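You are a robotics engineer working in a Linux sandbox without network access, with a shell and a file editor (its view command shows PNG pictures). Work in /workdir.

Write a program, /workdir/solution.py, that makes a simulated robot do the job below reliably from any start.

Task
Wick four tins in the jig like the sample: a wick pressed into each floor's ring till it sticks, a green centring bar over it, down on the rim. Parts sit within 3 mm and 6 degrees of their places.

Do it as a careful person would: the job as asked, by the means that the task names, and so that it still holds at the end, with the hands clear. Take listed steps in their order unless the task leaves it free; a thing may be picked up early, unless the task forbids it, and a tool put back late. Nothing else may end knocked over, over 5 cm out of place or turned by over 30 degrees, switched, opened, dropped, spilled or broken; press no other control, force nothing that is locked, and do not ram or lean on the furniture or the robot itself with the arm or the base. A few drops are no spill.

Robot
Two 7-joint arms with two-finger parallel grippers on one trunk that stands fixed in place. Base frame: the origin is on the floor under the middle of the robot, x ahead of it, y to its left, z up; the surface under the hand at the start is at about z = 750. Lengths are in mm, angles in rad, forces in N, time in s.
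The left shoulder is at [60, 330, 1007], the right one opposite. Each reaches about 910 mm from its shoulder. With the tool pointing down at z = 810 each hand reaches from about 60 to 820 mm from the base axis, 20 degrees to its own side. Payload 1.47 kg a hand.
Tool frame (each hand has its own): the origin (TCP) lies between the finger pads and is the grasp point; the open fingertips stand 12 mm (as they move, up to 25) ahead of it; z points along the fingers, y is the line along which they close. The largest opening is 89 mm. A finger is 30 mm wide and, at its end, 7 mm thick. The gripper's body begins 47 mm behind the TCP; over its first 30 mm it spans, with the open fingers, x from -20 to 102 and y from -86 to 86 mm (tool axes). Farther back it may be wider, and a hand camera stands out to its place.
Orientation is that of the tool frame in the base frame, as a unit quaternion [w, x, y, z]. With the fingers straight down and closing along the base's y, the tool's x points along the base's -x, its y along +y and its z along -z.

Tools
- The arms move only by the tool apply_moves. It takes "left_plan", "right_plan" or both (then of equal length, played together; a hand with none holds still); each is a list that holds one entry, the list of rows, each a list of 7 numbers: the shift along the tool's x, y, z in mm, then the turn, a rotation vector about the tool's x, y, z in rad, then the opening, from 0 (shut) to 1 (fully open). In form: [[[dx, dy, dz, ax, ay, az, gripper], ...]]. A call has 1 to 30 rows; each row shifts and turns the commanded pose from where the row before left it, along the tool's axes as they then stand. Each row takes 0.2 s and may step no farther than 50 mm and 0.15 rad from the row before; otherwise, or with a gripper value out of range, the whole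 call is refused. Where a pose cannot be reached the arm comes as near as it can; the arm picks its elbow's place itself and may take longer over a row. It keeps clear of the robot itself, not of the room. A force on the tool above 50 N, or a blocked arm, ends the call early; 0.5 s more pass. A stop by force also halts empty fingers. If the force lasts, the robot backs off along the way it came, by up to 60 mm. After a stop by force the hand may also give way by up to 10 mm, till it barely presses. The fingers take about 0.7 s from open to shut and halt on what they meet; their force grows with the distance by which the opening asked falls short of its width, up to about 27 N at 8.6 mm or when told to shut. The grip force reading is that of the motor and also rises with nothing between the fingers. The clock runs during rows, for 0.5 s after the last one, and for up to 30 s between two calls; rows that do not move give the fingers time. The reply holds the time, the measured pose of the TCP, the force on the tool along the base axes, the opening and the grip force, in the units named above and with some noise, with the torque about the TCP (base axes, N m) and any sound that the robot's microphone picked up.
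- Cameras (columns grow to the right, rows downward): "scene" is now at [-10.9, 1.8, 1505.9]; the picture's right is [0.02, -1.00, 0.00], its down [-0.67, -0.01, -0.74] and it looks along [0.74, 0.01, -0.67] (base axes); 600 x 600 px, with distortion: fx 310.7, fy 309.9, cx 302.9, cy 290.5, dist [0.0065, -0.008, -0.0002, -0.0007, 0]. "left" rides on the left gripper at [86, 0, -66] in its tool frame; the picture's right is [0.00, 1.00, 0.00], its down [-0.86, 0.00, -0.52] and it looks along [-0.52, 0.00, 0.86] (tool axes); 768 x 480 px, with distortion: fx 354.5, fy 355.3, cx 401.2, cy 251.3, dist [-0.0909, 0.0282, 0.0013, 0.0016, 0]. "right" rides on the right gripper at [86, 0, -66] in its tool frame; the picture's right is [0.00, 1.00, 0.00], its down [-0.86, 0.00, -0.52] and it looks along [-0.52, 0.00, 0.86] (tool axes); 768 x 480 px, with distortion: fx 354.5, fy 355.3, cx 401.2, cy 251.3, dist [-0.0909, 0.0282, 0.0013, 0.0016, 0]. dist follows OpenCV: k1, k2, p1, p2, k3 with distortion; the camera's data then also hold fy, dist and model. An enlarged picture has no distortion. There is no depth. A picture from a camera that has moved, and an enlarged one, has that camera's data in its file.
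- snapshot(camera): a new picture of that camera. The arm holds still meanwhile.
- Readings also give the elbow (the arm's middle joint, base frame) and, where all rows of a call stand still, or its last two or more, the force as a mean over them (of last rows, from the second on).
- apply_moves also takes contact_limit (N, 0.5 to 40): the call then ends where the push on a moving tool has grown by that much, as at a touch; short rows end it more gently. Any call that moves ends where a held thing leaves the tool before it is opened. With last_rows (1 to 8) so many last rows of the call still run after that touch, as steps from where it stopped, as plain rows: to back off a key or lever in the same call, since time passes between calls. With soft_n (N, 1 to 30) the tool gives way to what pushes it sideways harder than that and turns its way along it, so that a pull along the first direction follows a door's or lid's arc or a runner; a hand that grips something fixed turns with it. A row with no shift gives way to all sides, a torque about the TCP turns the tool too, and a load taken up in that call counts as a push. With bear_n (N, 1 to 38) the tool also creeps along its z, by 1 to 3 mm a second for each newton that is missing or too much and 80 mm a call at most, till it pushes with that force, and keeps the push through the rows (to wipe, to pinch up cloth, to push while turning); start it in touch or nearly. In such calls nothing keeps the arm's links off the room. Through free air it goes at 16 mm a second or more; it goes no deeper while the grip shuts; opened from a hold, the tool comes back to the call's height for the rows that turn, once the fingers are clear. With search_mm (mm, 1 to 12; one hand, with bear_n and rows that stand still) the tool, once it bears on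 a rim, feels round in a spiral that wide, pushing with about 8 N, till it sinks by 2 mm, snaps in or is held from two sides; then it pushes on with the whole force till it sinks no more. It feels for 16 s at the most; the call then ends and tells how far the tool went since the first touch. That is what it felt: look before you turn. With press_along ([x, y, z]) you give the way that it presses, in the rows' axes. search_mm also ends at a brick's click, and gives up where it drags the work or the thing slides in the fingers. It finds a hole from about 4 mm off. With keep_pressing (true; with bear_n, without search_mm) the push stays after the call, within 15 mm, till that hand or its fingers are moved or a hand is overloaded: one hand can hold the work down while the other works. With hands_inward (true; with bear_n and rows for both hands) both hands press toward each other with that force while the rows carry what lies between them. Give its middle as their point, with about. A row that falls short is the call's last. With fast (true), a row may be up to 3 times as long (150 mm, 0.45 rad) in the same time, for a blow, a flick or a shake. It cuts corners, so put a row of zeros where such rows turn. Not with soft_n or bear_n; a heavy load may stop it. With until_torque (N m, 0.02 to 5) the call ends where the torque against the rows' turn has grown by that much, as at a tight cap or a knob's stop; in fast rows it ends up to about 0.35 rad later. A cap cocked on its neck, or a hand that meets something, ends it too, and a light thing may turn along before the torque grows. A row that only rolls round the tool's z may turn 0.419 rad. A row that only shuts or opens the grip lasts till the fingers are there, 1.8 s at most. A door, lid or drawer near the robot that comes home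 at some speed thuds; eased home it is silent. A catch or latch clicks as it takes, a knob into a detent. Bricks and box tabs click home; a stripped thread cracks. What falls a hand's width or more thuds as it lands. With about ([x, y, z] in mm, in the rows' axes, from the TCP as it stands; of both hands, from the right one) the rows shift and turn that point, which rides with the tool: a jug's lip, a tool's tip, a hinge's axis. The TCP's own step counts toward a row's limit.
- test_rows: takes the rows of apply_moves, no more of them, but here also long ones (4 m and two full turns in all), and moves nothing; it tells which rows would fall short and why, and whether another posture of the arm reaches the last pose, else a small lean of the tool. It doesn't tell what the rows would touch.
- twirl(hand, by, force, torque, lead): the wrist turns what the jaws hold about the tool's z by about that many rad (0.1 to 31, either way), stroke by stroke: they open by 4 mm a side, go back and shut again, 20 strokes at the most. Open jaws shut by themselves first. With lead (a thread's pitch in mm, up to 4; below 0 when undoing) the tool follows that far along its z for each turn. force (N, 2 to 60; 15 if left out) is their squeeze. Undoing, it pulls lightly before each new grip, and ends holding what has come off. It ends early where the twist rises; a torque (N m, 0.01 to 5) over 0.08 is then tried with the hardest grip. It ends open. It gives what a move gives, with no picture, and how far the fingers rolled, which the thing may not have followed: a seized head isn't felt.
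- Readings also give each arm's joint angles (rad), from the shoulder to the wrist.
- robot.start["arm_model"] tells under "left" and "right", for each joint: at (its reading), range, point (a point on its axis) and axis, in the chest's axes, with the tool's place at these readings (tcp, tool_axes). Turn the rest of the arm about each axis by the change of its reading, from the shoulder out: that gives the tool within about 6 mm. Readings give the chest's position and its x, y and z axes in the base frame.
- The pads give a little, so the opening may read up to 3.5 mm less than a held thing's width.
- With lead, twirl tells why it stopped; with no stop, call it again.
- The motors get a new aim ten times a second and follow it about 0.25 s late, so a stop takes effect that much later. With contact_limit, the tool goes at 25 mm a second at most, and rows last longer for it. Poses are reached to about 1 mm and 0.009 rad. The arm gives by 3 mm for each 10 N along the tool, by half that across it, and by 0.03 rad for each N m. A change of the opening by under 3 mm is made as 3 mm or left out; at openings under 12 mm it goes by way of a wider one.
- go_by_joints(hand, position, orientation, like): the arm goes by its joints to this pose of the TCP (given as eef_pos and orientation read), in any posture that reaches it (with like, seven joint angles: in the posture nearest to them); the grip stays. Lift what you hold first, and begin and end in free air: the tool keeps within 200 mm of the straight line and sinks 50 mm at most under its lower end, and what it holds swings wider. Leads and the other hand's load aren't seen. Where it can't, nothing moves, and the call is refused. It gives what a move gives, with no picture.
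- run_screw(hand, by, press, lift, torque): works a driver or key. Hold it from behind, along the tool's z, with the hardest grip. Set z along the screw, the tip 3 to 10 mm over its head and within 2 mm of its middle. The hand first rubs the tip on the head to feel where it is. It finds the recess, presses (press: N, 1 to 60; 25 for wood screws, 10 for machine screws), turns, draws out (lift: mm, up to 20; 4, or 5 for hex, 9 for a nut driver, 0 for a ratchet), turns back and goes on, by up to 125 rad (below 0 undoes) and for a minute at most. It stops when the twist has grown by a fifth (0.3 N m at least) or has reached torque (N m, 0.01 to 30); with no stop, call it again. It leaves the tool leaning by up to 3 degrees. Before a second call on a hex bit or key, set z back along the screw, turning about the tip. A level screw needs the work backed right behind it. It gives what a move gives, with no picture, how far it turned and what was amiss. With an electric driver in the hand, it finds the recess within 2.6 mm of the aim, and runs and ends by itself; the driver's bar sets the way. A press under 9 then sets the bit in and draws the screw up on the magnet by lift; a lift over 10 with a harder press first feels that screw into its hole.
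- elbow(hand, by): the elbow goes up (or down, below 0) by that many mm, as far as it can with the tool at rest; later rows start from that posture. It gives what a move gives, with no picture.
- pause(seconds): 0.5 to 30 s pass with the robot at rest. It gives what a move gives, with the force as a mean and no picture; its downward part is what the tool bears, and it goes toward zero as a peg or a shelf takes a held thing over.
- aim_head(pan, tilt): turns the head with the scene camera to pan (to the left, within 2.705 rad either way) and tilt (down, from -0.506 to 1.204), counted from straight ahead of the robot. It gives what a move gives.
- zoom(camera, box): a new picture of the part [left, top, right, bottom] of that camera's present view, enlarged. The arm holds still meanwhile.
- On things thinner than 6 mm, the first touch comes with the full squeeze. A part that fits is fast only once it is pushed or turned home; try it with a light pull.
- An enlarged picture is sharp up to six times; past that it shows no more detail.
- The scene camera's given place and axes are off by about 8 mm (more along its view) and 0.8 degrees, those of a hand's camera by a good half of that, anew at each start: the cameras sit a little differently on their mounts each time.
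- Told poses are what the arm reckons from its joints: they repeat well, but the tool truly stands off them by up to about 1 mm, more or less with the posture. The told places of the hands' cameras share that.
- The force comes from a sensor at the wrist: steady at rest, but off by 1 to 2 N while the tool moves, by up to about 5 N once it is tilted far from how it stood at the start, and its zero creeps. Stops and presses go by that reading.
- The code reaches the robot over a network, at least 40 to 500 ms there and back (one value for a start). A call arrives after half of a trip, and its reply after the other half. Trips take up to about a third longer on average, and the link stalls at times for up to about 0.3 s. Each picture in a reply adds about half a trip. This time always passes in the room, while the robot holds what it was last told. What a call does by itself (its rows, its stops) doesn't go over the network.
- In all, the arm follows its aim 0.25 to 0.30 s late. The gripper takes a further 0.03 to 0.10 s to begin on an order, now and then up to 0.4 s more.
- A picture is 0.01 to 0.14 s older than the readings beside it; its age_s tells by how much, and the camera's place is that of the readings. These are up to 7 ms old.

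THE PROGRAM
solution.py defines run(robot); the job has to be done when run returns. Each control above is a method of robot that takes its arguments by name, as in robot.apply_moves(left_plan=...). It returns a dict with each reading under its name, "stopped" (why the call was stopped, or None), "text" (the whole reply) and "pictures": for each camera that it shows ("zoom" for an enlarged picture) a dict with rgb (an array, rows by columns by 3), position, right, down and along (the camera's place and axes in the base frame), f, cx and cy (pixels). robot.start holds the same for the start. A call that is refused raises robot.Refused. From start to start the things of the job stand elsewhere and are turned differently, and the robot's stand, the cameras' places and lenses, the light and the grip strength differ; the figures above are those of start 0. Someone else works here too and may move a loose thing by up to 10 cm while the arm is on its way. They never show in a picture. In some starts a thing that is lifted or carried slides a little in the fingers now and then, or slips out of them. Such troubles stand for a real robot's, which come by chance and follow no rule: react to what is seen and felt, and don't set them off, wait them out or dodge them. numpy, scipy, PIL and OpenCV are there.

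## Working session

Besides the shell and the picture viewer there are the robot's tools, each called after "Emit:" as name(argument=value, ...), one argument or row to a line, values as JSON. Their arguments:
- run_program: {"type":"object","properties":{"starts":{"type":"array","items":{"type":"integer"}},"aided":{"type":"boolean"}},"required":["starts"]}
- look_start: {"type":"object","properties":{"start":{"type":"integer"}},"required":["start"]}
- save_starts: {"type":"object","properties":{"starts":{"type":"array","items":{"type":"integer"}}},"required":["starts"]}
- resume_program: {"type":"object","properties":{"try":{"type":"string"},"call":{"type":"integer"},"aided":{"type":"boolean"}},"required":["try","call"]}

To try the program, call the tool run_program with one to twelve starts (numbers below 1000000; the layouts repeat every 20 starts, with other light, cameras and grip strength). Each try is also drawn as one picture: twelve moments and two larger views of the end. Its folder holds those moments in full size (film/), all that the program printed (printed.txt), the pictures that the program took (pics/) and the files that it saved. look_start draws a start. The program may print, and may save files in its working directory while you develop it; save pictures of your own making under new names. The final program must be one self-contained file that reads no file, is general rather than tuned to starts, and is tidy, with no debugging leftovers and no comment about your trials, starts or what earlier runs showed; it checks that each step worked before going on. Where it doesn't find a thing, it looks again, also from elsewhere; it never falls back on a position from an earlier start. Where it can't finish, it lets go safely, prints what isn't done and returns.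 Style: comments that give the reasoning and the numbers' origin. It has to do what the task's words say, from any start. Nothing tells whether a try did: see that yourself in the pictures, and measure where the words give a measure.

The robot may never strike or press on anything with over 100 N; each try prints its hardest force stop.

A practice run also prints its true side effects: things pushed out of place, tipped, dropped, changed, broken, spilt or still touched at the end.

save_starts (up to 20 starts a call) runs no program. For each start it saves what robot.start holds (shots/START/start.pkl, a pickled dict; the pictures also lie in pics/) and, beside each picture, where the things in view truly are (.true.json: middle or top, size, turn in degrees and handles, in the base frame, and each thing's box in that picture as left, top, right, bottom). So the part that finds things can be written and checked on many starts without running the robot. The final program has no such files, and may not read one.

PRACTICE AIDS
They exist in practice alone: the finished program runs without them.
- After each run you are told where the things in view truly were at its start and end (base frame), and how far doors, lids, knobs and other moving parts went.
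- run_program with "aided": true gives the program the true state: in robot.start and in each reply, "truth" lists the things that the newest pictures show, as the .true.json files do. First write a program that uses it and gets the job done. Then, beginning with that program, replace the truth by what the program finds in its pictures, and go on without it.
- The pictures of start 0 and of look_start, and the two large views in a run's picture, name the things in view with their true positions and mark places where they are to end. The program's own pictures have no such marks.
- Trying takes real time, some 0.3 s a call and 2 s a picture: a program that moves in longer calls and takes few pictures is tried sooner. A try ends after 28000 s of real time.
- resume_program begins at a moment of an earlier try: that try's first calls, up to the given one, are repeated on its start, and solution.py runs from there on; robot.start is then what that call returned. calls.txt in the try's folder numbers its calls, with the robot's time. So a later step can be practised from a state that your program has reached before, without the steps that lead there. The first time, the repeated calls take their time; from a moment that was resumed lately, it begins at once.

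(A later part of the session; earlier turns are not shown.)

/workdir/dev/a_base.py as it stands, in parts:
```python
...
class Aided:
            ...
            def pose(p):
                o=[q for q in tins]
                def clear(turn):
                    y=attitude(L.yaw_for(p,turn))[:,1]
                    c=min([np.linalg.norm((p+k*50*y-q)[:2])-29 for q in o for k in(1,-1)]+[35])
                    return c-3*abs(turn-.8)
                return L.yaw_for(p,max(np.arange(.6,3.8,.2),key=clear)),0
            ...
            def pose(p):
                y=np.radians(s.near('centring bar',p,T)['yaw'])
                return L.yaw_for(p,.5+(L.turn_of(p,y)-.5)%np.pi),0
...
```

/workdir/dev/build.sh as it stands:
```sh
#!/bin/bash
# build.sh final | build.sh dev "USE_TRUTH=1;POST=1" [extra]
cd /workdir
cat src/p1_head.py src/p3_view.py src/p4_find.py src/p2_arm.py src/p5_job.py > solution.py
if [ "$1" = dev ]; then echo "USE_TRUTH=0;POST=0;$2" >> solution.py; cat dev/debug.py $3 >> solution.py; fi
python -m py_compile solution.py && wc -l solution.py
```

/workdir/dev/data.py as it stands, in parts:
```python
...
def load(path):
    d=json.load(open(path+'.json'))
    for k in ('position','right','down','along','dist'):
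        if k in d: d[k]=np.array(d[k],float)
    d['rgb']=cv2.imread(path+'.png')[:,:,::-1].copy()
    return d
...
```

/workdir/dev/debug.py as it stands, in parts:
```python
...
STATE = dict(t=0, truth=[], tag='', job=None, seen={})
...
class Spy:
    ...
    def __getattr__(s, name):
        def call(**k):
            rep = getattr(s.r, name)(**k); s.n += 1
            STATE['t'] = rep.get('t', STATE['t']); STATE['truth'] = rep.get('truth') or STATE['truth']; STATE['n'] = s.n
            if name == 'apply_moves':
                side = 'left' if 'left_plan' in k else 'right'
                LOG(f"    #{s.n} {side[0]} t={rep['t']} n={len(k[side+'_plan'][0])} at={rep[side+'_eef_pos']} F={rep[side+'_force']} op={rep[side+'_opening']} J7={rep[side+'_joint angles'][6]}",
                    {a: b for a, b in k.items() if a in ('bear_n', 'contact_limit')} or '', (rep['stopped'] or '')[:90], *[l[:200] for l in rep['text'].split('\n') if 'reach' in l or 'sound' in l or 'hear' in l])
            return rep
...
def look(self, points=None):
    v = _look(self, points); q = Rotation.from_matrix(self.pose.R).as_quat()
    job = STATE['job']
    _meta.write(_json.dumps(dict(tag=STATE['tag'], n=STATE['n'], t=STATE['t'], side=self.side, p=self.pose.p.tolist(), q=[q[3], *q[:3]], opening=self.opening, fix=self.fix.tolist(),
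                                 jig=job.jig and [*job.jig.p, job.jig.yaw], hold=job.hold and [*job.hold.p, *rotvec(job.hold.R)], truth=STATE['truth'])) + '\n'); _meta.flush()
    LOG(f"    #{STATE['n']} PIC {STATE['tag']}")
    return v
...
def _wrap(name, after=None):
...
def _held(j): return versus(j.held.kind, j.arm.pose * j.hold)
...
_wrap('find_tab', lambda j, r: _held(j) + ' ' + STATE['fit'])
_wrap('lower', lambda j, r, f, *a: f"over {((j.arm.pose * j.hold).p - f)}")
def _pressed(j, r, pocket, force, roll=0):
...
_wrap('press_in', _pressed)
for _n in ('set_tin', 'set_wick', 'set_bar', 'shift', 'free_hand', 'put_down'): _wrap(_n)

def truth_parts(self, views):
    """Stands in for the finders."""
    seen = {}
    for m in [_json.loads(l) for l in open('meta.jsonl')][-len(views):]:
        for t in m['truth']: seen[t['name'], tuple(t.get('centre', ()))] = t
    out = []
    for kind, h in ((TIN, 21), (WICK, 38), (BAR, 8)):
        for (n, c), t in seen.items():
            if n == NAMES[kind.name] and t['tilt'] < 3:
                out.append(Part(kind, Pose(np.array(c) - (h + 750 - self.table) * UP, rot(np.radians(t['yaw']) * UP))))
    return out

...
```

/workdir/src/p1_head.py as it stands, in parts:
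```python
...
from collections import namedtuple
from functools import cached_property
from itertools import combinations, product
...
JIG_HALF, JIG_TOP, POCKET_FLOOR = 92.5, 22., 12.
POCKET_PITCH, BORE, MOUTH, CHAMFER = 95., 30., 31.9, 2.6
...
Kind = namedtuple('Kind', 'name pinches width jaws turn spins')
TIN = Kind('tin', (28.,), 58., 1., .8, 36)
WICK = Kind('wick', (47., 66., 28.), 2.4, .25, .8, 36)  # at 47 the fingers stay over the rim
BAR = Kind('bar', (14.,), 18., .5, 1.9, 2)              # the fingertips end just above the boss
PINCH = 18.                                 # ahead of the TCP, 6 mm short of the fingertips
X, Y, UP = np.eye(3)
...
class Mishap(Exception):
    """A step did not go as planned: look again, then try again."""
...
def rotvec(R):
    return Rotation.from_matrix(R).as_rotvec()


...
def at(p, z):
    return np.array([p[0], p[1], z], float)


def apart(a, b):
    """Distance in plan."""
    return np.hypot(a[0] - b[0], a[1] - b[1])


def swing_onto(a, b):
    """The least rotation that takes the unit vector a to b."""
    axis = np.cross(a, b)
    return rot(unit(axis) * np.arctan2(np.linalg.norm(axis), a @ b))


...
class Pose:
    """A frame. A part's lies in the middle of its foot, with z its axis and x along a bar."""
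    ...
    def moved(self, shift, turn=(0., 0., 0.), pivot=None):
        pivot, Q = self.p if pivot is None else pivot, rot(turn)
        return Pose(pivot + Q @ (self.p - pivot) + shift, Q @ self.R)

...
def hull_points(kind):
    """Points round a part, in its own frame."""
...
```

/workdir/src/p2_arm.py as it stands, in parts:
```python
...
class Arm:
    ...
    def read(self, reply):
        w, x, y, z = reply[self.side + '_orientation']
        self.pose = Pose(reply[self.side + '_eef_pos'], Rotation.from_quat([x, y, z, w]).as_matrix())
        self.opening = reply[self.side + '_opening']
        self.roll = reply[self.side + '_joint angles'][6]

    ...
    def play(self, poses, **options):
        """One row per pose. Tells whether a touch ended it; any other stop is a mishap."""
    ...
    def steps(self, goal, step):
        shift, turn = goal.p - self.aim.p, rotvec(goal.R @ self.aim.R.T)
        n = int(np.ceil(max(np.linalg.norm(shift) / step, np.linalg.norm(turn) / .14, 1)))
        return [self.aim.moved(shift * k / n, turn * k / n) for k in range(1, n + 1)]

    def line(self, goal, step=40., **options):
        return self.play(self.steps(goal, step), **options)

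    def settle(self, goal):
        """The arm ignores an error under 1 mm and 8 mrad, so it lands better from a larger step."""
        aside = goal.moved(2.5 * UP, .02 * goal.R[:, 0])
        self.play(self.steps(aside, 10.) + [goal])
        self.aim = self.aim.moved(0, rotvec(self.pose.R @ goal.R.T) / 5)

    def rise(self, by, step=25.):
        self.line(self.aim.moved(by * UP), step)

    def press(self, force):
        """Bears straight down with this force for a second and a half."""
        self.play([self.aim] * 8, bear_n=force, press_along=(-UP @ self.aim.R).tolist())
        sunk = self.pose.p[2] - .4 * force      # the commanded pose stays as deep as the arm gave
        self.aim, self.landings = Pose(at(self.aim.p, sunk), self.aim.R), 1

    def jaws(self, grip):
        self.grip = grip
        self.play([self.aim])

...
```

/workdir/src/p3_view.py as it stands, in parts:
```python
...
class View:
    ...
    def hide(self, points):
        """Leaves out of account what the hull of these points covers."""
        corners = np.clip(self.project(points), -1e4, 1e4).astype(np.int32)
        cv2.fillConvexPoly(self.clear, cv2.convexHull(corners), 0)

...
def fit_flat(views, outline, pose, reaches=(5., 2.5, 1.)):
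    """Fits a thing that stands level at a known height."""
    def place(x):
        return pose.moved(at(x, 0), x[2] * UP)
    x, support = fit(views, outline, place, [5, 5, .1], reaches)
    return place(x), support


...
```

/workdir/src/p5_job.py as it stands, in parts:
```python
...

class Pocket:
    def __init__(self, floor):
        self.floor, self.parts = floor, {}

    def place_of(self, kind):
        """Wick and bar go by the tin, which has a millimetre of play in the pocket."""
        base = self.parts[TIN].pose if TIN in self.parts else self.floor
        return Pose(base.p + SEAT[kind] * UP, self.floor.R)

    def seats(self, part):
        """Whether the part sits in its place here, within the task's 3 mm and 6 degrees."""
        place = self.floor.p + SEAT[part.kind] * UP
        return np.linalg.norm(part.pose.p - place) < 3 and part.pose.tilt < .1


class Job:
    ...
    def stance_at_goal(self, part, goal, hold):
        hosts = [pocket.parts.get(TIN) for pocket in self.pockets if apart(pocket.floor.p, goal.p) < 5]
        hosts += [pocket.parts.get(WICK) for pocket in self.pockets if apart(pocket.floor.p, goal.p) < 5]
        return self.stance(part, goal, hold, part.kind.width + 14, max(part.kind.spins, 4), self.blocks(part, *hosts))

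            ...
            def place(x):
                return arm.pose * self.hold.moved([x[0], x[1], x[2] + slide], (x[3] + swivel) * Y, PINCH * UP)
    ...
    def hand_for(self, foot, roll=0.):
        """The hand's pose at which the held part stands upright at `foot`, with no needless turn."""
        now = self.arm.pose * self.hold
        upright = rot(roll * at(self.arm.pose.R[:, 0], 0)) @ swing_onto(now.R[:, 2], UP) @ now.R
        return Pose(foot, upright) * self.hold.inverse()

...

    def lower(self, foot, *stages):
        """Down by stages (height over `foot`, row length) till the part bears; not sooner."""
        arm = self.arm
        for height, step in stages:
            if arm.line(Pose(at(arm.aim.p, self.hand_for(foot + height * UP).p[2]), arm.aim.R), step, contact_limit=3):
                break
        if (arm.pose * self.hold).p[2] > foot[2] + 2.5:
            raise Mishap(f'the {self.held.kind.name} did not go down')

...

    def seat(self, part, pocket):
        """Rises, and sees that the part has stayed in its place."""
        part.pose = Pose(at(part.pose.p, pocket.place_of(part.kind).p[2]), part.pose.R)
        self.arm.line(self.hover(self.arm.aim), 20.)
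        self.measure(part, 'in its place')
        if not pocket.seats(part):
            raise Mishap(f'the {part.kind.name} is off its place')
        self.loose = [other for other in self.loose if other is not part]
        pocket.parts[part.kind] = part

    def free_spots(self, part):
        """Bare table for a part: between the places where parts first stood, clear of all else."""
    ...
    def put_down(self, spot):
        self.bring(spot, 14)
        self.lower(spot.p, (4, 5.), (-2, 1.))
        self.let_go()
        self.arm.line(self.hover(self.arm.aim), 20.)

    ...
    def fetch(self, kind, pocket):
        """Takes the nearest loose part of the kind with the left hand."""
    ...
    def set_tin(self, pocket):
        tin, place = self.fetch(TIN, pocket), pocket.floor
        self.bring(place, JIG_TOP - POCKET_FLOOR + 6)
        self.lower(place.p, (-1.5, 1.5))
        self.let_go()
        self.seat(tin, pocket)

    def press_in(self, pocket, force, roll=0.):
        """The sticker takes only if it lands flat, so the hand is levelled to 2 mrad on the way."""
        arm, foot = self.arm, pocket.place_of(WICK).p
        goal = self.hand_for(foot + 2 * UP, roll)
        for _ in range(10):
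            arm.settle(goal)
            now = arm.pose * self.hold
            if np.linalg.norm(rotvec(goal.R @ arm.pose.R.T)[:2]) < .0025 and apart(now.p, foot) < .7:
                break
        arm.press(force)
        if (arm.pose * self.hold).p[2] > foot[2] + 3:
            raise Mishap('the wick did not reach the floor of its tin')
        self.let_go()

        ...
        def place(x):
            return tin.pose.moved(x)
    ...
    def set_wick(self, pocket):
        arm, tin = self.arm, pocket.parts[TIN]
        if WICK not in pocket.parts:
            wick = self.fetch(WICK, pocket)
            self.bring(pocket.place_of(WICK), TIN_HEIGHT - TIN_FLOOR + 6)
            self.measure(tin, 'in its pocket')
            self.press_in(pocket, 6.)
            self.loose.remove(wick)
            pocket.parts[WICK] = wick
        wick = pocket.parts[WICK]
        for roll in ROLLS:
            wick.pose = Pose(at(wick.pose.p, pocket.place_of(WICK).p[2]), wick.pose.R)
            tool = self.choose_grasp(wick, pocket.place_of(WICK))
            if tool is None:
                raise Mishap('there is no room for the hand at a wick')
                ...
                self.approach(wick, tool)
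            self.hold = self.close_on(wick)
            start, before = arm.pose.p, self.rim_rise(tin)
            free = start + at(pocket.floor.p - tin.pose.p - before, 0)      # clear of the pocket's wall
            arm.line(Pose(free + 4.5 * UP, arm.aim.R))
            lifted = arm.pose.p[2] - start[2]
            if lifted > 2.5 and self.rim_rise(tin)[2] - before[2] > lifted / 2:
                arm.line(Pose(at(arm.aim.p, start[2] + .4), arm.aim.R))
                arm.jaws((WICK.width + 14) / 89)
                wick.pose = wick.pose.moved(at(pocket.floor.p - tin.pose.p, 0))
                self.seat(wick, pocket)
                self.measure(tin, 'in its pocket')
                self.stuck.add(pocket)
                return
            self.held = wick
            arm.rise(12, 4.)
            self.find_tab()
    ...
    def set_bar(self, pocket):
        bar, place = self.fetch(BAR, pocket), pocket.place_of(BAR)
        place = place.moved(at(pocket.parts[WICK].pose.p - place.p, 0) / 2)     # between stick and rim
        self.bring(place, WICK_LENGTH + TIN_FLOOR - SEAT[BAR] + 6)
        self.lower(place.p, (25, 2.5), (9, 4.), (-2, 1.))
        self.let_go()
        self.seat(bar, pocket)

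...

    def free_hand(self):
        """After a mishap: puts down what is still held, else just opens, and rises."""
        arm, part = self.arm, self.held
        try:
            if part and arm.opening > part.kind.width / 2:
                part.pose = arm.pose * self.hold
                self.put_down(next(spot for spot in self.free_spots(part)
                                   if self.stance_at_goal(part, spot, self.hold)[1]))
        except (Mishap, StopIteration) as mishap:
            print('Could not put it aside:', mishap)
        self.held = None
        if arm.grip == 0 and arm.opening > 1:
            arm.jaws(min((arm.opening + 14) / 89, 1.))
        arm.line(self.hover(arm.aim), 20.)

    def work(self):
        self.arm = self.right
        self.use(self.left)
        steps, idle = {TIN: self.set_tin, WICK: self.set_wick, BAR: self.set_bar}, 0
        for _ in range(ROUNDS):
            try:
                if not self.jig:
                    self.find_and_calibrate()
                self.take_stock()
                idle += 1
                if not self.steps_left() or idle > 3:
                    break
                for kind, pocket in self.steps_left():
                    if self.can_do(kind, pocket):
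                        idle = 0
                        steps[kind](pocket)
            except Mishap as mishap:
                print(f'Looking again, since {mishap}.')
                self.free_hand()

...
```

View /workdir/pics/a.png

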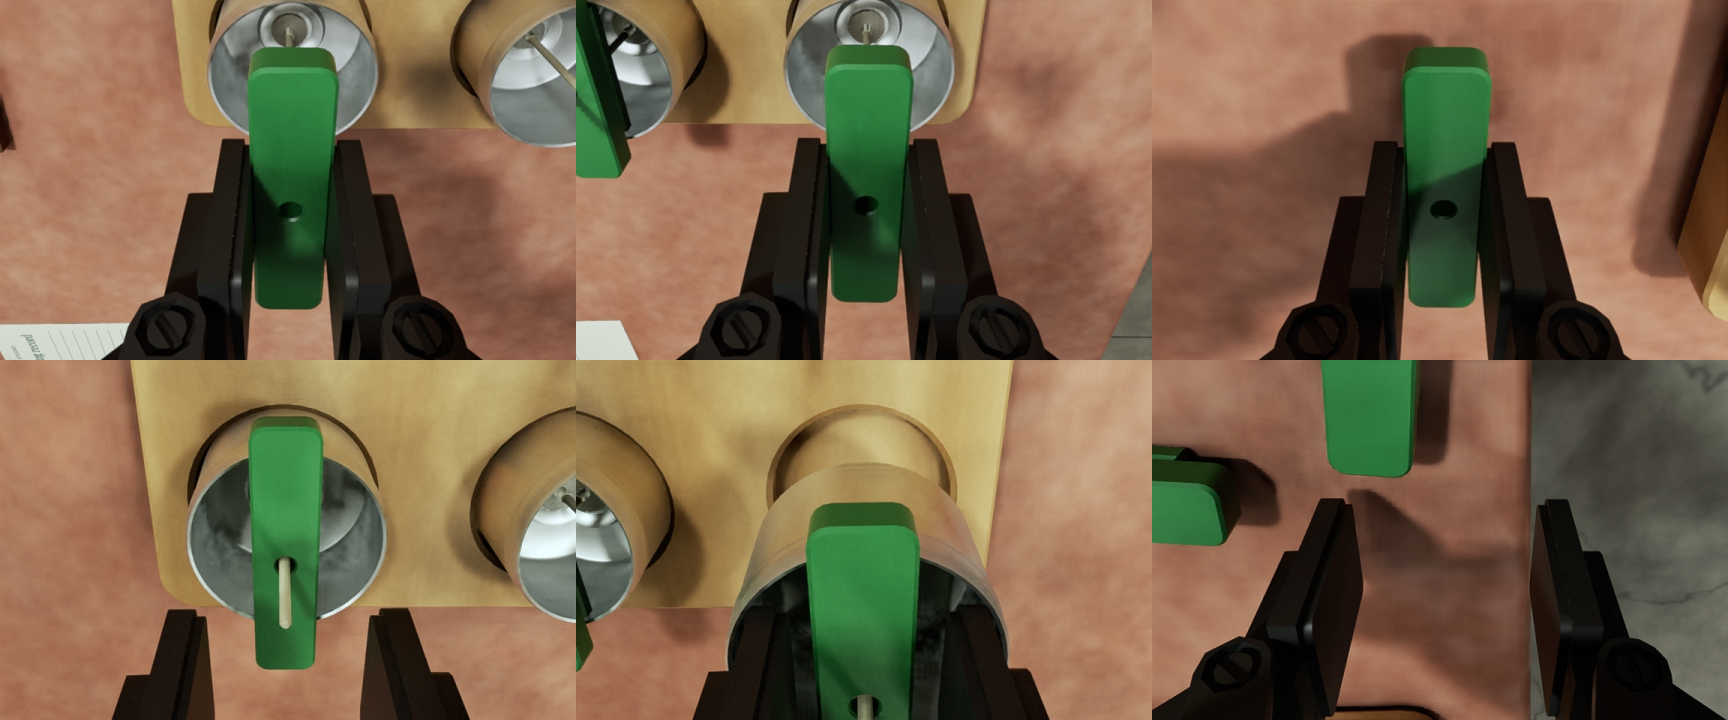

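```bash
cd /workdir; python - <<'E'
import pickle,numpy as np
np.set_printoptions(precision=3,suppress=True,linewidth=200)
for s in (0,10):
    d=pickle.load(open(f'shots/{s}/start.pkl','rb'))
    m=d['arm_model']['left']
    if s==0: print(m); print([j['range'] for j in d['arm_model']['right']['joints']] if 'joints' in m else '')
print([ (s,pickle.load(open(f'shots/{s}/start.pkl','rb'))['left_joint angles']) for s in range(0,20,4)])
E
grep -n "apply_moves" runs/032_start10/calls.txt | tail -2 | cut -c1-300; grep -h -o "at=\[[^]]*\].*J=\[[^]]*\]\|got=\[[^]]*\].*J=\[[^]]*\]" runs/016_start10/log.txt | sed 's/F=.*J=/J=/' | awk 'NR%9==0' | head -20
```

```text
{'at': [1.06675, -0.42115, -0.3906, 2.04937, -0.15708, 1.48545, -2.4213], 'range': [[-3.05433, 3.05433], [-2.02458, 2.05949], [-3.05433, 3.05433], [-0.05236, 3.15905], [-3.05433, 3.05433], [-1.65806, 3.10669], [-3.05433, 3.05433]], 'point': [[60.0, 330.0, 0.0], [60.0, 330.0, 0.0], [2.2, 434.9, 267.4], [41.1, 405.7, 287.2], [310.3, 185.3, 334.5], [310.3, 185.3, 334.5], [367.5, 135.2, 237.5]], 'axis': [[0.0, 0.0, -1.0], [0.8756, 0.483, 0.0], [0.1974, -0.358, -0.9126], [0.6419, 0.7508, -0.1556], [-0.7486, 0.6576, 0.0847], [0.66, 0.7513, 0.0003], [-0.0006, 0.0001, 1.0]], 'slides': [False, False, False, False, False, False, False], 'tcp': [367.6, 135.1, 87.7], 'tool_axes': [[-1.0, 0.0005, -0.0006], [0.0005, 1.0, -0.0001], [0.0006, -0.0001, -1.0]]}

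[(0, [1.066, -0.421, -0.391, 2.049, -0.157, 1.485, -2.421]), (4, [-0.881, -0.501, 0.316, 2.1, 0.15, 1.522, 2.532]), (8, [1.07, -0.557, -0.414, 2.128, -0.215, 1.534, -2.421]), (12, [-0.988, -0.635, 0.702, 2.203, 0.396, 1.461, 2.705]), (16, [1.222, -0.431, -0.963, 2.03, -0.358, 1.381, -2.768])]
346:346 529.4 s apply_moves
347:347 530.5 s apply_moves
```

```bash
cd /workdir; python - <<'E'
p='/workdir/src/p2_arm.py'; s=open(p).read()
a=s.index("    def settle(self"); b=s.index("    def rise(")
s=s[:a]+'''    def settle(self, goal, level=False):
        """Lands within 0.6 mm in plan, and if asked within 2.5 mrad of level.

        The arm ignores an error under 1 mm and 8 mrad, so small corrections don't work. It is
        sent aside by more than that and comes in anew, till it happens to land well.
        """
        for _ in range(10):
            tilt = rotvec(self.pose.R @ goal.R.T)
            askew = np.linalg.norm(tilt[:2]) > (.0025 if level else .015)
            if not askew and apart(self.pose.p, goal.p) < .6 and abs(self.pose.p[2] - goal.p[2]) < 1.2:
                return
            self.play(self.steps(goal.moved(2.5 * UP, .02 * askew * goal.R[:, 0]), 10.) + [goal])
            miss = self.pose.p - goal.p, rotvec(self.pose.R @ goal.R.T) * askew
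            self.aim = self.aim.moved(miss[0] / 4, miss[1] / 5)

'''+s[b:]
open(p,'w').write(s)
p='/workdir/src/p1_head.py'; s=open(p).read()
s=s.replace("BAR = Kind('bar', (14.,), 18., .5, 1.9, 2)              # the fingertips end just above the boss","BAR = Kind('bar', (16.,), 18., .5, 1.9, 2)              # the fingertips end 2.6 mm over the rim")
open(p,'w').write(s)
p='/workdir/src/p5_job.py'; s=open(p).read()
a=s.index("    def lower(self"); b=s.index("    def seat(self")
s=s[:a]+'''    def lower(self, height, step, limit=3.):
        """Takes the held part's foot straight down to this height, or till it meets something.
        Gives how far it stayed above."""
        arm = self.arm
        arm.line(arm.aim.moved((height - (arm.aim * self.hold).p[2]) * UP), step, contact_limit=limit)
        return (arm.pose * self.hold).p[2] - height

    def let_go(self):
        """Opens only a little: wider open, the fingertips could catch inside a rim."""
        part, arm = self.held, self.arm
        now = arm.pose * self.hold
        part.pose, self.held = Pose(now.p, swing_onto(now.R[:, 2], UP) @ now.R), None
        arm.jaws(released(part.kind) / 89)

'''+s[b:]
s=s.replace("class Pocket:",'''def released(kind):
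    return max(kind.width + 8, 16.)


class Pocket:''')
s=s.replace("part.kind.width + 14, max(","released(part.kind), max(").replace("arm.jaws((WICK.width + 14) / 89)","arm.jaws(released(WICK) / 89)")
s=s.replace('''        self.lower(spot.p, (4, 5.), (-2, 1.))
''','''        self.lower(spot.p[2] + 4, 5.)
        self.lower(spot.p[2] - 1, 1.)
''')
s=s.replace('''        self.lower(place.p, (-1.5, 1.5))
''','''        if self.lower(place.p[2] - .5, 1.5, 8.) > JIG_TOP - POCKET_FLOOR - CHAMFER:
            raise Mishap('the tin does not go into its pocket')
''')
a=s.index("        goal = self.hand_for(foot + 2 * UP, roll)"); b=s.index("        arm.press(force)")
s=s[:a]+"        arm.settle(self.hand_for(foot + 2 * UP, roll), level=True)\n"+s[b:]
s=s.replace("self.press_in(pocket, 6.)","self.press_in(pocket, 1.5)")
a=s.index("        self.lower(place.p, (25"); b=s.index("        self.seat(bar, pocket)")
s=s[:a]+'''        seat = place.p[2]
        if self.lower(seat + 25, 2.5) > 3 or self.lower(seat + 9, 4.) > 3:
            raise Mishap('the bar does not go over its wick')
        view = self.arm.look(tin.points)
        view.hide((self.arm.pose * self.hold)(hull_points(BAR)))
        rim, support = fit_flat([view], tin_outline, tin.pose, (3., 1.5, .8))
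        middle = at(rim.p if support > .3 else tin.pose.p, seat + 9)
        for along in (0., 1., -1., 2., -2.):    # the boss has a millimetre of play inside the rim
            self.arm.settle(self.hand_for(middle + along * self.arm.pose.R[:, 0]))
            if self.lower(seat - 1, 1.) < 3.5:
                break
        else:
            raise Mishap('the bar does not go down on the rim')
        self.let_go()
'''+s[b:]
s=s.replace('''        bar, place = self.fetch(BAR, pocket), pocket.place_of(BAR)
''','''        bar, tin, place = self.fetch(BAR, pocket), pocket.parts[TIN], pocket.place_of(BAR)
''')
a=s.index("    def free_hand(self"); b=s.index("    def work(self")
s=s[:a]+'''    def free_hand(self):
        """After a mishap: puts down what is still held, else just opens, and rises."""
        arm, part = self.arm, self.held
        with suppress(Mishap, StopIteration):
            if part and arm.opening > part.kind.width / 2:
                part.pose = arm.pose * self.hold
                self.put_down(next(spot for spot in self.free_spots(part)
                                   if self.stance_at_goal(part, spot, self.hold)[1]))
        self.held = None
        with suppress(Mishap):
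            if arm.grip == 0 and arm.opening > 1:
                arm.jaws(min((arm.opening + 10) / 89, 1.))
            arm.rise(max(self.table + 130 - arm.aim.p[2], 0), 20.)

'''+s[b:]
open(p,'w').write(s)
p='/workdir/src/p1_head.py'; s=open(p).read()
s=s.replace("from functools import","from contextlib import suppress\nfrom functools import")
open(p,'w').write(s)
p='/workdir/dev/debug.py'; s=open(p).read()
s=s.replace("J7={rep[side+'_joint angles'][6]}","J={np.round(rep[side+'_joint angles'],1)}")
s=s.replace('''lambda j, r, f, *a: f"over {((j.arm.pose * j.hold).p - f)}")''','''lambda j, r, f, *a: f"over {r:.1f} {_held(j)} {STATE['fit']}")''')
s=s.replace("np.array(c) - (h + 750 - self.table) * UP","np.array(c) - h * UP + off")
s=s.replace("    out = []\n    for kind, h","    out = []; off = self.jig.p - 11 * UP - [c for n, c in seen if n == 'wicking jig'][0]\n    for kind, h")
s=s.replace("for _n in ('set_tin'","_wrap('hand_for', lambda j, r, f, *a: f\"{f} {r.p}\")\nfor _n in ('set_tin'")
open(p,'w').write(s)
E
dev/build.sh dev "USE_TRUTH=1;POST=1"
```

```text
1230 solution.py
```

Emit:
run_program(
  starts=[10,4,9],
  aided=true,
)

```text
start 10: the program ran to its end; ended at 1122 s after 594 calls; force stops 0; side effects: none; picture: runs/033_start10/film.png
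truly, at the start (base frame, mm): wicking jig middle [663.0, 172.0, 761.0], turned -90.0 degrees; candle tin middle [509.0, 311.0, 771.0], turned 92.0 degrees; tabbed wick middle [690.0, -58.0, 796.0], turned -87.0 degrees; centring bar middle [590.0, -11.0, 758.0], turned -54.0 degrees; candle tin middle [637.0, 472.0, 771.0], turned 149.0 degrees; tabbed wick middle [692.0, -96.0, 796.0], turned -87.0 degrees; centring bar middle [531.0, -88.0, 758.0], turned 17.0 degrees; candle tin middle [510.0, 30.0, 771.0], turned 172.0 degrees; tabbed wick middle [693.0, -134.0, 796.0], turned -87.0 degrees; centring bar middle [537.0, -211.0, 758.0], turned 176.0 degrees; candle tin middle [500.0, 187.0, 771.0], turned -25.0 degrees; tabbed wick middle [695.0, -172.0, 796.0], turned -87.0 degrees; centring bar middle [686.0, -259.0, 758.0], turned 16.0 degrees; wick plate middle [690.0, -116.0, 754.0], turned -87.0 degrees
truly, at the end (base frame, mm): wicking jig middle [663.0, 172.0, 761.0], turned -90.0 degrees; candle tin middle [615.0, 218.0, 783.0], turned 92.0 degrees; centring bar middle [710.0, 218.0, 806.0], turned -90.0 degrees; candle tin middle [616.0, 123.0, 783.0], turned 118.0 degrees; tabbed wick middle [616.0, 219.0, 803.0], turned -45.0 degrees; centring bar middle [615.0, 219.0, 806.0], turned 90.0 degrees; candle tin middle [710.0, 124.0, 783.0], turned -166.0 degrees; tabbed wick middle [711.0, 124.0, 803.0], turned -40.0 degrees; centring bar middle [711.0, 124.0, 806.0], turned -89.0 degrees; candle tin middle [710.0, 219.0, 783.0], turned -3.0 degrees; tabbed wick middle [616.0, 124.0, 803.0], turned -45.0 degrees; centring bar middle [686.0, -259.0, 758.0], turned 16.0 degrees; wick plate middle [689.0, -116.0, 754.0], turned -87.0 degrees; metal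 sheet middle [879.0, -188.0, 751.0], turned -93.0 degrees; candle jar middle [939.0, -101.0, 798.0], turned -20.0 degrees; sample board middle [870.0, 143.0, 793.0], turned -90.0 degrees
truly, parts that move: spray button slides from 0 (shut) to 4 (open) mm: -0 at the start, -0 to -0 on the way, -0 at the end
Looking again, since the bar is not where it was.
Looking again, since the bar is not where it was.
Looking again, since the bar is not where it was.
Looking again, since the bar is not where it was.
Looking again, since the bar is not where it was.
Looking again, since the bar is not where it was.
Looking again, since the bar is not where it was.
Looking again, since the bar is not where it was.
Looking again, since the bar is not where it was.
Looking again, since the bar is not where it was.
Looking again, since the bar is not where it was.
Looking again, since the bar is not where it was.
Looking again, since the bar is not where it was.
Looking again, since the bar is not where it was.
Not done: bar 4
presses 12233444 t 1118.6 cpu 12
Traceback (most recent call last):
  File "solution.py", line 1228, in run
    if POST: print('bonds', post_mortem(job))
                            ~~~~~~~~~~~^^^^^
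  File "solution.py", line 1216, in post_mortem
    job.travel(tool.moved(15 * UP)); STATE['tag'] = 'pm'; arm.settle(tool); arm.jaws(0.)
    ~~~~~~~~~~^^^^^^^^^^^^^^^^^^^^^
  File "solution.py", line 718, in travel
    arm.play(poses[1:])
    ~~~~~~~~^^^^^^^^^^^
  File "solution.py", line 539, in play
    raise Mishap(f'the {self.side} arm ' + (stop.split(';')[0] if stop else 'fell short'))
<run_path>.Mishap: the right arm fell short

start 4: the program ran to its end; ended at 690 s after 462 calls; force stops 0; side effects: none; picture: runs/033_start4/film.png
truly, at the start (base frame, mm): wicking jig middle [465.0, 240.0, 761.0], turned -90.0 degrees; candle tin middle [443.0, 452.0, 771.0], turned -40.0 degrees; tabbed wick middle [499.0, 36.0, 796.0], turned -95.0 degrees; centring bar middle [391.0, -28.0, 758.0], turned -113.0 degrees; candle tin middle [413.0, 560.0, 771.0], turned -32.0 degrees; tabbed wick middle [496.0, -2.0, 796.0], turned -95.0 degrees; centring bar middle [374.0, 430.0, 758.0], turned 94.0 degrees; candle tin middle [382.0, 85.0, 771.0], turned 125.0 degrees; tabbed wick middle [493.0, -40.0, 796.0], turned -95.0 degrees; centring bar middle [318.0, 232.0, 758.0], turned -55.0 degrees; candle tin middle [311.0, 433.0, 771.0], turned -98.0 degrees; tabbed wick middle [490.0, -77.0, 796.0], turned -95.0 degrees; centring bar middle [292.0, -55.0, 758.0], turned -70.0 degrees; wick plate middle [492.0, -20.0, 754.0], turned -95.0 degrees; metal sheet middle [679.0, -38.0, 751.0], turned -93.0 degrees; candle jar middle [739.0, 49.0, 798.0], turned -20.0 degrees
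truly, at the end (base frame, mm): wicking jig middle [472.0, 243.0, 761.0], turned -90.0 degrees; centring bar middle [391.0, -28.0, 758.0], turned -113.0 degrees; candle tin middle [520.0, 194.0, 783.0], turned -79.0 degrees; candle tin middle [519.0, 291.0, 783.0], turned 173.0 degrees; tabbed wick middle [521.0, 194.0, 803.0], turned -144.0 degrees; candle tin middle [360.0, 76.0, 771.0], turned -177.0 degrees; tabbed wick middle [489.0, -77.0, 796.0], turned -95.0 degrees; centring bar middle [292.0, -55.0, 758.0], turned -70.0 degrees; wick plate middle [491.0, -20.0, 754.0], turned -95.0 degrees; metal sheet middle [679.0, -38.0, 751.0], turned -93.0 degrees; candle jar middle [739.0, 49.0, 798.0], turned -20.0 degrees; sample board middle [626.0, 349.0, 793.0], turned -84.0 degrees
truly, parts that move: spray button slides from 0 (shut) to 4 (open) mm: -0 at the start, -0 to -0 on the way, -0 at the end
Looking again, since the tin is not in its place.
Looking again, since the bar does not go over its wick.
Looking again, since the tin does not go into its pocket.
Looking again, since the tin is not where it was.
Looking again, since the tin is not where it was.
Looking again, since the tin is not where it was.
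Looking again, since the tin is not where it was.
Looking again, since the tin is not where it was.
Looking again, since the tin is not where it was.
Looking again, since the tin is not where it was.
Looking again, since the tin is not where it was.
Looking again, since the tin is not where it was.
Looking again, since the tin is not where it was.
Looking again, since the tin is not where it was.
Not done: tin 4, wick 4, bar 1, bar 2, bar 3, bar 4
presses 122233 t 689.6 cpu 8
bonds ????

start 9: the program ran to its end; ended at 583 s after 437 calls; force stops 0; side effects: none; picture: runs/033_start9/film.png
truly, at the start (base frame, mm): wicking jig middle [569.0, 148.0, 761.0], turned 171.0 degrees; candle tin middle [566.0, 308.0, 771.0], turned -92.0 degrees; tabbed wick middle [675.0, -19.0, 796.0], turned -88.0 degrees; centring bar middle [570.0, -31.0, 758.0], turned 105.0 degrees; candle tin middle [545.0, 412.0, 771.0], turned -118.0 degrees; tabbed wick middle [676.0, -57.0, 796.0], turned -88.0 degrees; centring bar middle [596.0, -129.0, 758.0], turned 127.0 degrees; candle tin middle [673.0, 344.0, 771.0], turned 138.0 degrees; tabbed wick middle [677.0, -95.0, 796.0], turned -88.0 degrees; centring bar middle [526.0, -155.0, 758.0], turned -68.0 degrees; candle tin middle [647.0, 483.0, 771.0], turned 18.0 degrees; tabbed wick middle [678.0, -133.0, 796.0], turned -88.0 degrees; centring bar middle [660.0, -196.0, 758.0], turned -172.0 degrees
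truly, at the end (base frame, mm): wicking jig middle [569.0, 148.0, 761.0], turned 171.0 degrees; candle tin middle [622.0, 187.0, 783.0], turned -106.0 degrees; candle tin middle [529.0, 203.0, 783.0], turned -141.0 degrees; candle tin middle [608.0, 94.0, 783.0], turned 114.0 degrees; tabbed wick middle [608.0, 94.0, 803.0], turned -57.0 degrees; centring bar middle [607.0, 94.0, 806.0], turned -99.0 degrees; candle tin middle [514.0, 109.0, 783.0], turned -18.0 degrees; tabbed wick middle [514.0, 108.0, 803.0], turned -59.0 degrees; centring bar middle [514.0, 109.0, 806.0], turned -99.0 degrees; wick plate middle [673.0, -77.0, 754.0], turned -88.0 degrees
truly, parts that move: spray button slides from 0 (shut) to 4 (open) mm: -0 at the start, -0 to -0 on the way, -0 at the end
Looking again, since the bar is not between the fingers.
Looking again, since the bar does not go over its wick.
All four tins are wicked.
presses 1122234 t 537.8 cpu 7
bonds ----
```

```bash
cd /workdir; tail -n 44 runs/033_start9/log.txt | sed 's/([0-9.]*s)//; s/ J=\[[^]]*\]//' | grep -v PIC | cut -c1-170; echo; grep -B14 -m1 "^!! measure tin" runs/033_start4/log.txt | sed 's/([0-9.]*s)//' | grep -v PIC | cut -c1-200; echo; grep -B4 -m2 "^!! measure bar" runs/033_start10/log.txt | sed 's/([0-9.]*s)//' | cut -c1-200
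```

```text
rim_rise tin : x=[ 0.06  1.37 -0.61] sup=0.81 [tin [621.8 189.1 760.4] tilt 0.0 err [-0.2  2.1 -1.6] truetilt 0]
    #402 l t=549.0 n=4 at=[623.3, 187.9, 847.6] F=[0.0, -0.2, 0.1] op=2.4  
    #403 l t=550.1 n=1 at=[623.3, 187.9, 847.7] F=[-0.1, -0.1, 0.1] op=18.0  
    #404 l t=551.1 n=2 at=[622.7, 187.7, 878.0] F=[0.0, 0.0, -0.1] op=18.0  
    #405 l t=552.5 n=3 at=[528.6, 204.7, 874.3] F=[-0.1, 0.0, -0.3] op=18.0  
    #406 l t=553.3 n=1 at=[528.3, 204.1, 861.5] F=[0.1, -0.5, -0.1] op=18.0  
    #407 l t=554.6 n=3 at=[528.4, 203.6, 847.0] F=[0.0, 0.2, 0.4] op=18.0  
    #408 l t=555.8 n=1 at=[528.5, 203.8, 846.9] F=[0.0, -0.1, 0.4] op=2.4  
rim_rise tin : x=[-0.44  0.46 -0.17] sup=0.73 [tin [528.4 204.2 760.8] tilt 0.0 err [-0.6  1.2 -1.2] truetilt 0]
    #410 l t=557.0 n=2 at=[529.0, 204.0, 851.4] F=[0.2, -0.1, -0.1] op=2.4  
rim_rise tin : x=[-0.54  0.64 -0.29] sup=0.74 [tin [528.3 204.4 760.7] tilt 0.0 err [-0.7  1.4 -1.3] truetilt 0]
    #412 l t=558.6 n=4 at=[529.1, 204.0, 847.8] F=[0.1, -0.1, 0.1] op=2.4  
    #413 l t=559.7 n=1 at=[529.1, 204.0, 847.8] F=[0.2, 0.1, 0.2] op=18.0  
    #414 l t=560.8 n=2 at=[528.1, 204.4, 877.5] F=[-0.1, 0.3, 0.3] op=18.0  
    #415 l t=562.4 n=5 at=[607.8, 95.3, 873.2] F=[0.1, 1.0, 0.2] op=18.0  
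    #416 l t=563.2 n=1 at=[608.0, 95.4, 862.0] F=[-0.1, 0.4, 0.3] op=18.0  
    #417 l t=564.6 n=3 at=[607.5, 94.2, 846.6] F=[0.0, 0.1, 0.2] op=18.0  
    #418 l t=565.7 n=2 at=[607.6, 94.0, 847.6] F=[0.1, 0.0, 0.2] op=18.0  
    #419 l t=566.7 n=2 at=[607.5, 94.2, 847.2] F=[0.2, 0.3, 0.2] op=18.0  
    #420 l t=567.8 n=2 at=[607.6, 94.4, 846.9] F=[0.1, 0.2, 0.4] op=18.0  
    #421 l t=568.8 n=1 at=[607.6, 94.5, 846.8] F=[0.1, 0.2, 0.2] op=2.4  
rim_rise tin : x=[-0.44  1.   -0.55] sup=0.84 [tin [607.3  95.7 760.4] tilt 0.0 err [-0.7  1.7 -1.6] truetilt 0]
    #423 l t=570.0 n=2 at=[607.7, 95.1, 850.7] F=[-0.2, -0.1, -0.2] op=2.4  
rim_rise tin : x=[-0.36  1.03  0.03] sup=0.83 [tin [607.4  95.8 761. ] tilt 0.0 err [-0.6  1.8 -1. ] truetilt 0]
    #425 l t=571.6 n=4 at=[608.4, 94.9, 846.8] F=[-0.2, 0.3, 0.3] op=2.4  
    #426 l t=572.7 n=1 at=[608.4, 94.9, 846.8] F=[-0.1, 0.3, 0.2] op=18.0  
    #427 l t=573.7 n=2 at=[607.7, 94.8, 877.6] F=[-0.3, 0.4, 0.1] op=18.0  
    #428 l t=575.1 n=3 at=[513.5, 109.3, 874.1] F=[0.0, 0.0, -0.1] op=18.0  
    #429 l t=575.9 n=1 at=[514.2, 109.4, 862.0] F=[0.2, 0.0, -0.1] op=18.0  
    #430 l t=577.2 n=3 at=[513.8, 108.6, 846.0] F=[0.1, 0.1, 0.4] op=18.0  
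    #431 l t=578.4 n=1 at=[513.8, 108.6, 846.1] F=[0.0, 0.1, 0.3] op=2.4  
rim_rise tin : x=[-0.09  0.32 -0.02] sup=0.75 [tin [513.7 110.1 761. ] tilt 0.0 err [-0.3  1.1 -1. ] truetilt 0]
    #433 l t=579.7 n=2 at=[513.7, 108.9, 850.0] F=[-0.1, 0.1, 0.2] op=2.4  
rim_rise tin : x=[-0.19  0.49 -0.13] sup=0.76 [tin [513.6 110.2 760.8] tilt 0.0 err [-0.4  1.2 -1.2] truetilt 0]
    #435 l t=581.3 n=4 at=[513.9, 108.5, 847.0] F=[-0.1, 0.2, 0.2] op=2.4  
    #436 l t=582.3 n=1 at=[513.9, 108.6, 847.0] F=[-0.1, 0.1, 0.1] op=18.0  
    #437 l t=583.3 n=2 at=[513.6, 108.0, 877.3] F=[-0.2, 0.2, -0.1] op=18.0  

measure tin between the fingers : [tin [310.3 434.6 748.1] tilt 0.0 err [-0.7  1.6 -1.9] truetilt 0] x=[ 0.44 -0.05  0.  ] sup=0.82
    #54 l t=90.0 n=1 at=[309.0, 434.4, 793.5] F=[0.2, 0.0, 0.0] op=57.6 J=[-0.4 -0.3  0.   2.9  0.   0.5 -2.3]  
    #55 l t=91.0 n=1 at=[309.7, 434.4, 807.1] F=[0.2, -0.5, -0.3] op=57.6 J=[-0.4 -0.4  0.   2.9  0.   0.6 -2.3]  
    #56 l t=93.9 n=10 at=[417.8, 287.5, 821.7] F=[0.2, -0.4, -0.3] op=57.6 J=[-0.1 -0.1  0.2  2.6  0.   0.6 -2.4]  
check_hold : [tin [420.5 289.9 773.5] tilt 0.6 err [ 3.3  2.7 -4.5] truetilt 0] x=[ 1.05 -0.04  0.04 -0.01] sup=0.20
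hand_for : [417.3 288.4 776.1] [415.1 286.3 824.3]
    #58 l t=95.5 n=2 at=[415.0, 286.7, 824.9] F=[0.3, -0.1, -0.3] op=57.6 J=[-0.1 -0.1  0.2  2.6  0.1  0.6 -2.4]  
    #59 l t=98.8 n=12 at=[416.3, 286.7, 812.9] F=[1.4, 0.0, 0.2] op=57.6 J=[-0.1 -0.1  0.2  2.6  0.1  0.6 -2.4] {'contact_limit': 8.0} stopped in row 12 (left hand): the force on the tool changed by a
lower : over 5.1 [tin [418.6 288.6 764.7] tilt 0.3 err [ 3.6  2.7 -5.3] truetilt 6] x=[ 1.05 -0.04  0.04 -0.01] sup=0.20
    #60 l t=100.0 n=1 at=[414.4, 286.2, 812.7] F=[0.4, -0.2, 0.0] op=65.5 J=[-0.1 -0.1  0.2  2.6  0.1  0.6 -2.4]  
    #61 l t=101.6 n=4 at=[414.1, 286.7, 878.1] F=[0.6, -0.3, 0.1] op=65.5 J=[-0.1 -0.2  0.2  2.6  0.1  0.8 -2.4]  
!! measure tin in its place: the tin is not in its place x=[0.95 2.8  0.  ] sup=0.26

    #303 l t=454.3 n=28 at=[229.6, 559.2, 1081.5] F=[0.0, -0.1, 0.8] op=25.6 J=[-0.8 -0.7 -0.1  2.3 -0.1  1.5 -2.4]  
    #304 r t=461.1 n=30 at=[644.3, -287.7, 878.2] F=[0.9, 0.3, -0.3] op=44.3 J=[ 2.4 -0.8 -2.1  1.6 -0.7  1.2  0.1]  
    #305 r t=462.6 n=3 at=[684.8, -260.8, 878.9] F=[0.4, 0.2, -0.5] op=44.3 J=[ 2.6 -0.9 -2.2  1.4 -0.7  1.3  0.2]  
    #306 PIC measure bar where it was
!! measure bar where it was: the bar is not where it was x=[-6.15  2.79  0.01] sup=0.25
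--
    #325 l t=503.9 n=12 at=[229.7, 559.0, 1083.2] F=[-0.6, 0.0, 0.7] op=0.0 J=[-2.6  1.2  2.4  2.2 -0.7  1.9 -1.6]  
    #326 r t=510.7 n=30 at=[644.8, -287.0, 878.9] F=[0.8, 0.0, -0.2] op=44.3 J=[ 2.4 -0.8 -2.1  1.6 -0.7  1.2  0. ]  
    #327 r t=512.1 n=3 at=[685.3, -261.1, 878.9] F=[0.6, 0.0, -0.5] op=44.3 J=[ 2.6 -0.9 -2.2  1.4 -0.7  1.3  0.2]  
    #328 PIC measure bar where it was
!! measure bar where it was: the bar is not where it was x=[-6.22  2.81  0.  ] sup=0.24
```

```bash
cd /workdir && ls dev && cat dev/build.sh && wc -l dev/p*.py && cat dev/p1_head.py dev/p3_view.py
```

```text
a_base.py
a_job.py
a_motion.py
b_vision.py
build.sh
data.py
debug.py
e1.py
e2.py
e3.py
e4.py
e5.py
h.py
layouts.py
lib0.py
sheet.py
t1.py
t2.py
t3.py
t4.py
util.py
x1.py
#!/bin/bash
# build.sh final | build.sh dev "USE_TRUTH=1;POST=1" [extra]
cd /workdir
cat src/p1_head.py src/p3_view.py src/p4_find.py src/p2_arm.py src/p5_job.py > solution.py
if [ "$1" = dev ]; then echo "USE_TRUTH=0;POST=0;$2" >> solution.py; cat dev/debug.py $3 >> solution.py; fi
python -m py_compile solution.py && wc -l solution.pywc: 'dev/p*.py': No such file or directory
```

```bash
cd /workdir && cat dev/p4_find.py dev/p2_arm.py
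```

```text
cat: dev/p4_find.py: No such file or directory
cat: dev/p2_arm.py: No such file or directory
```

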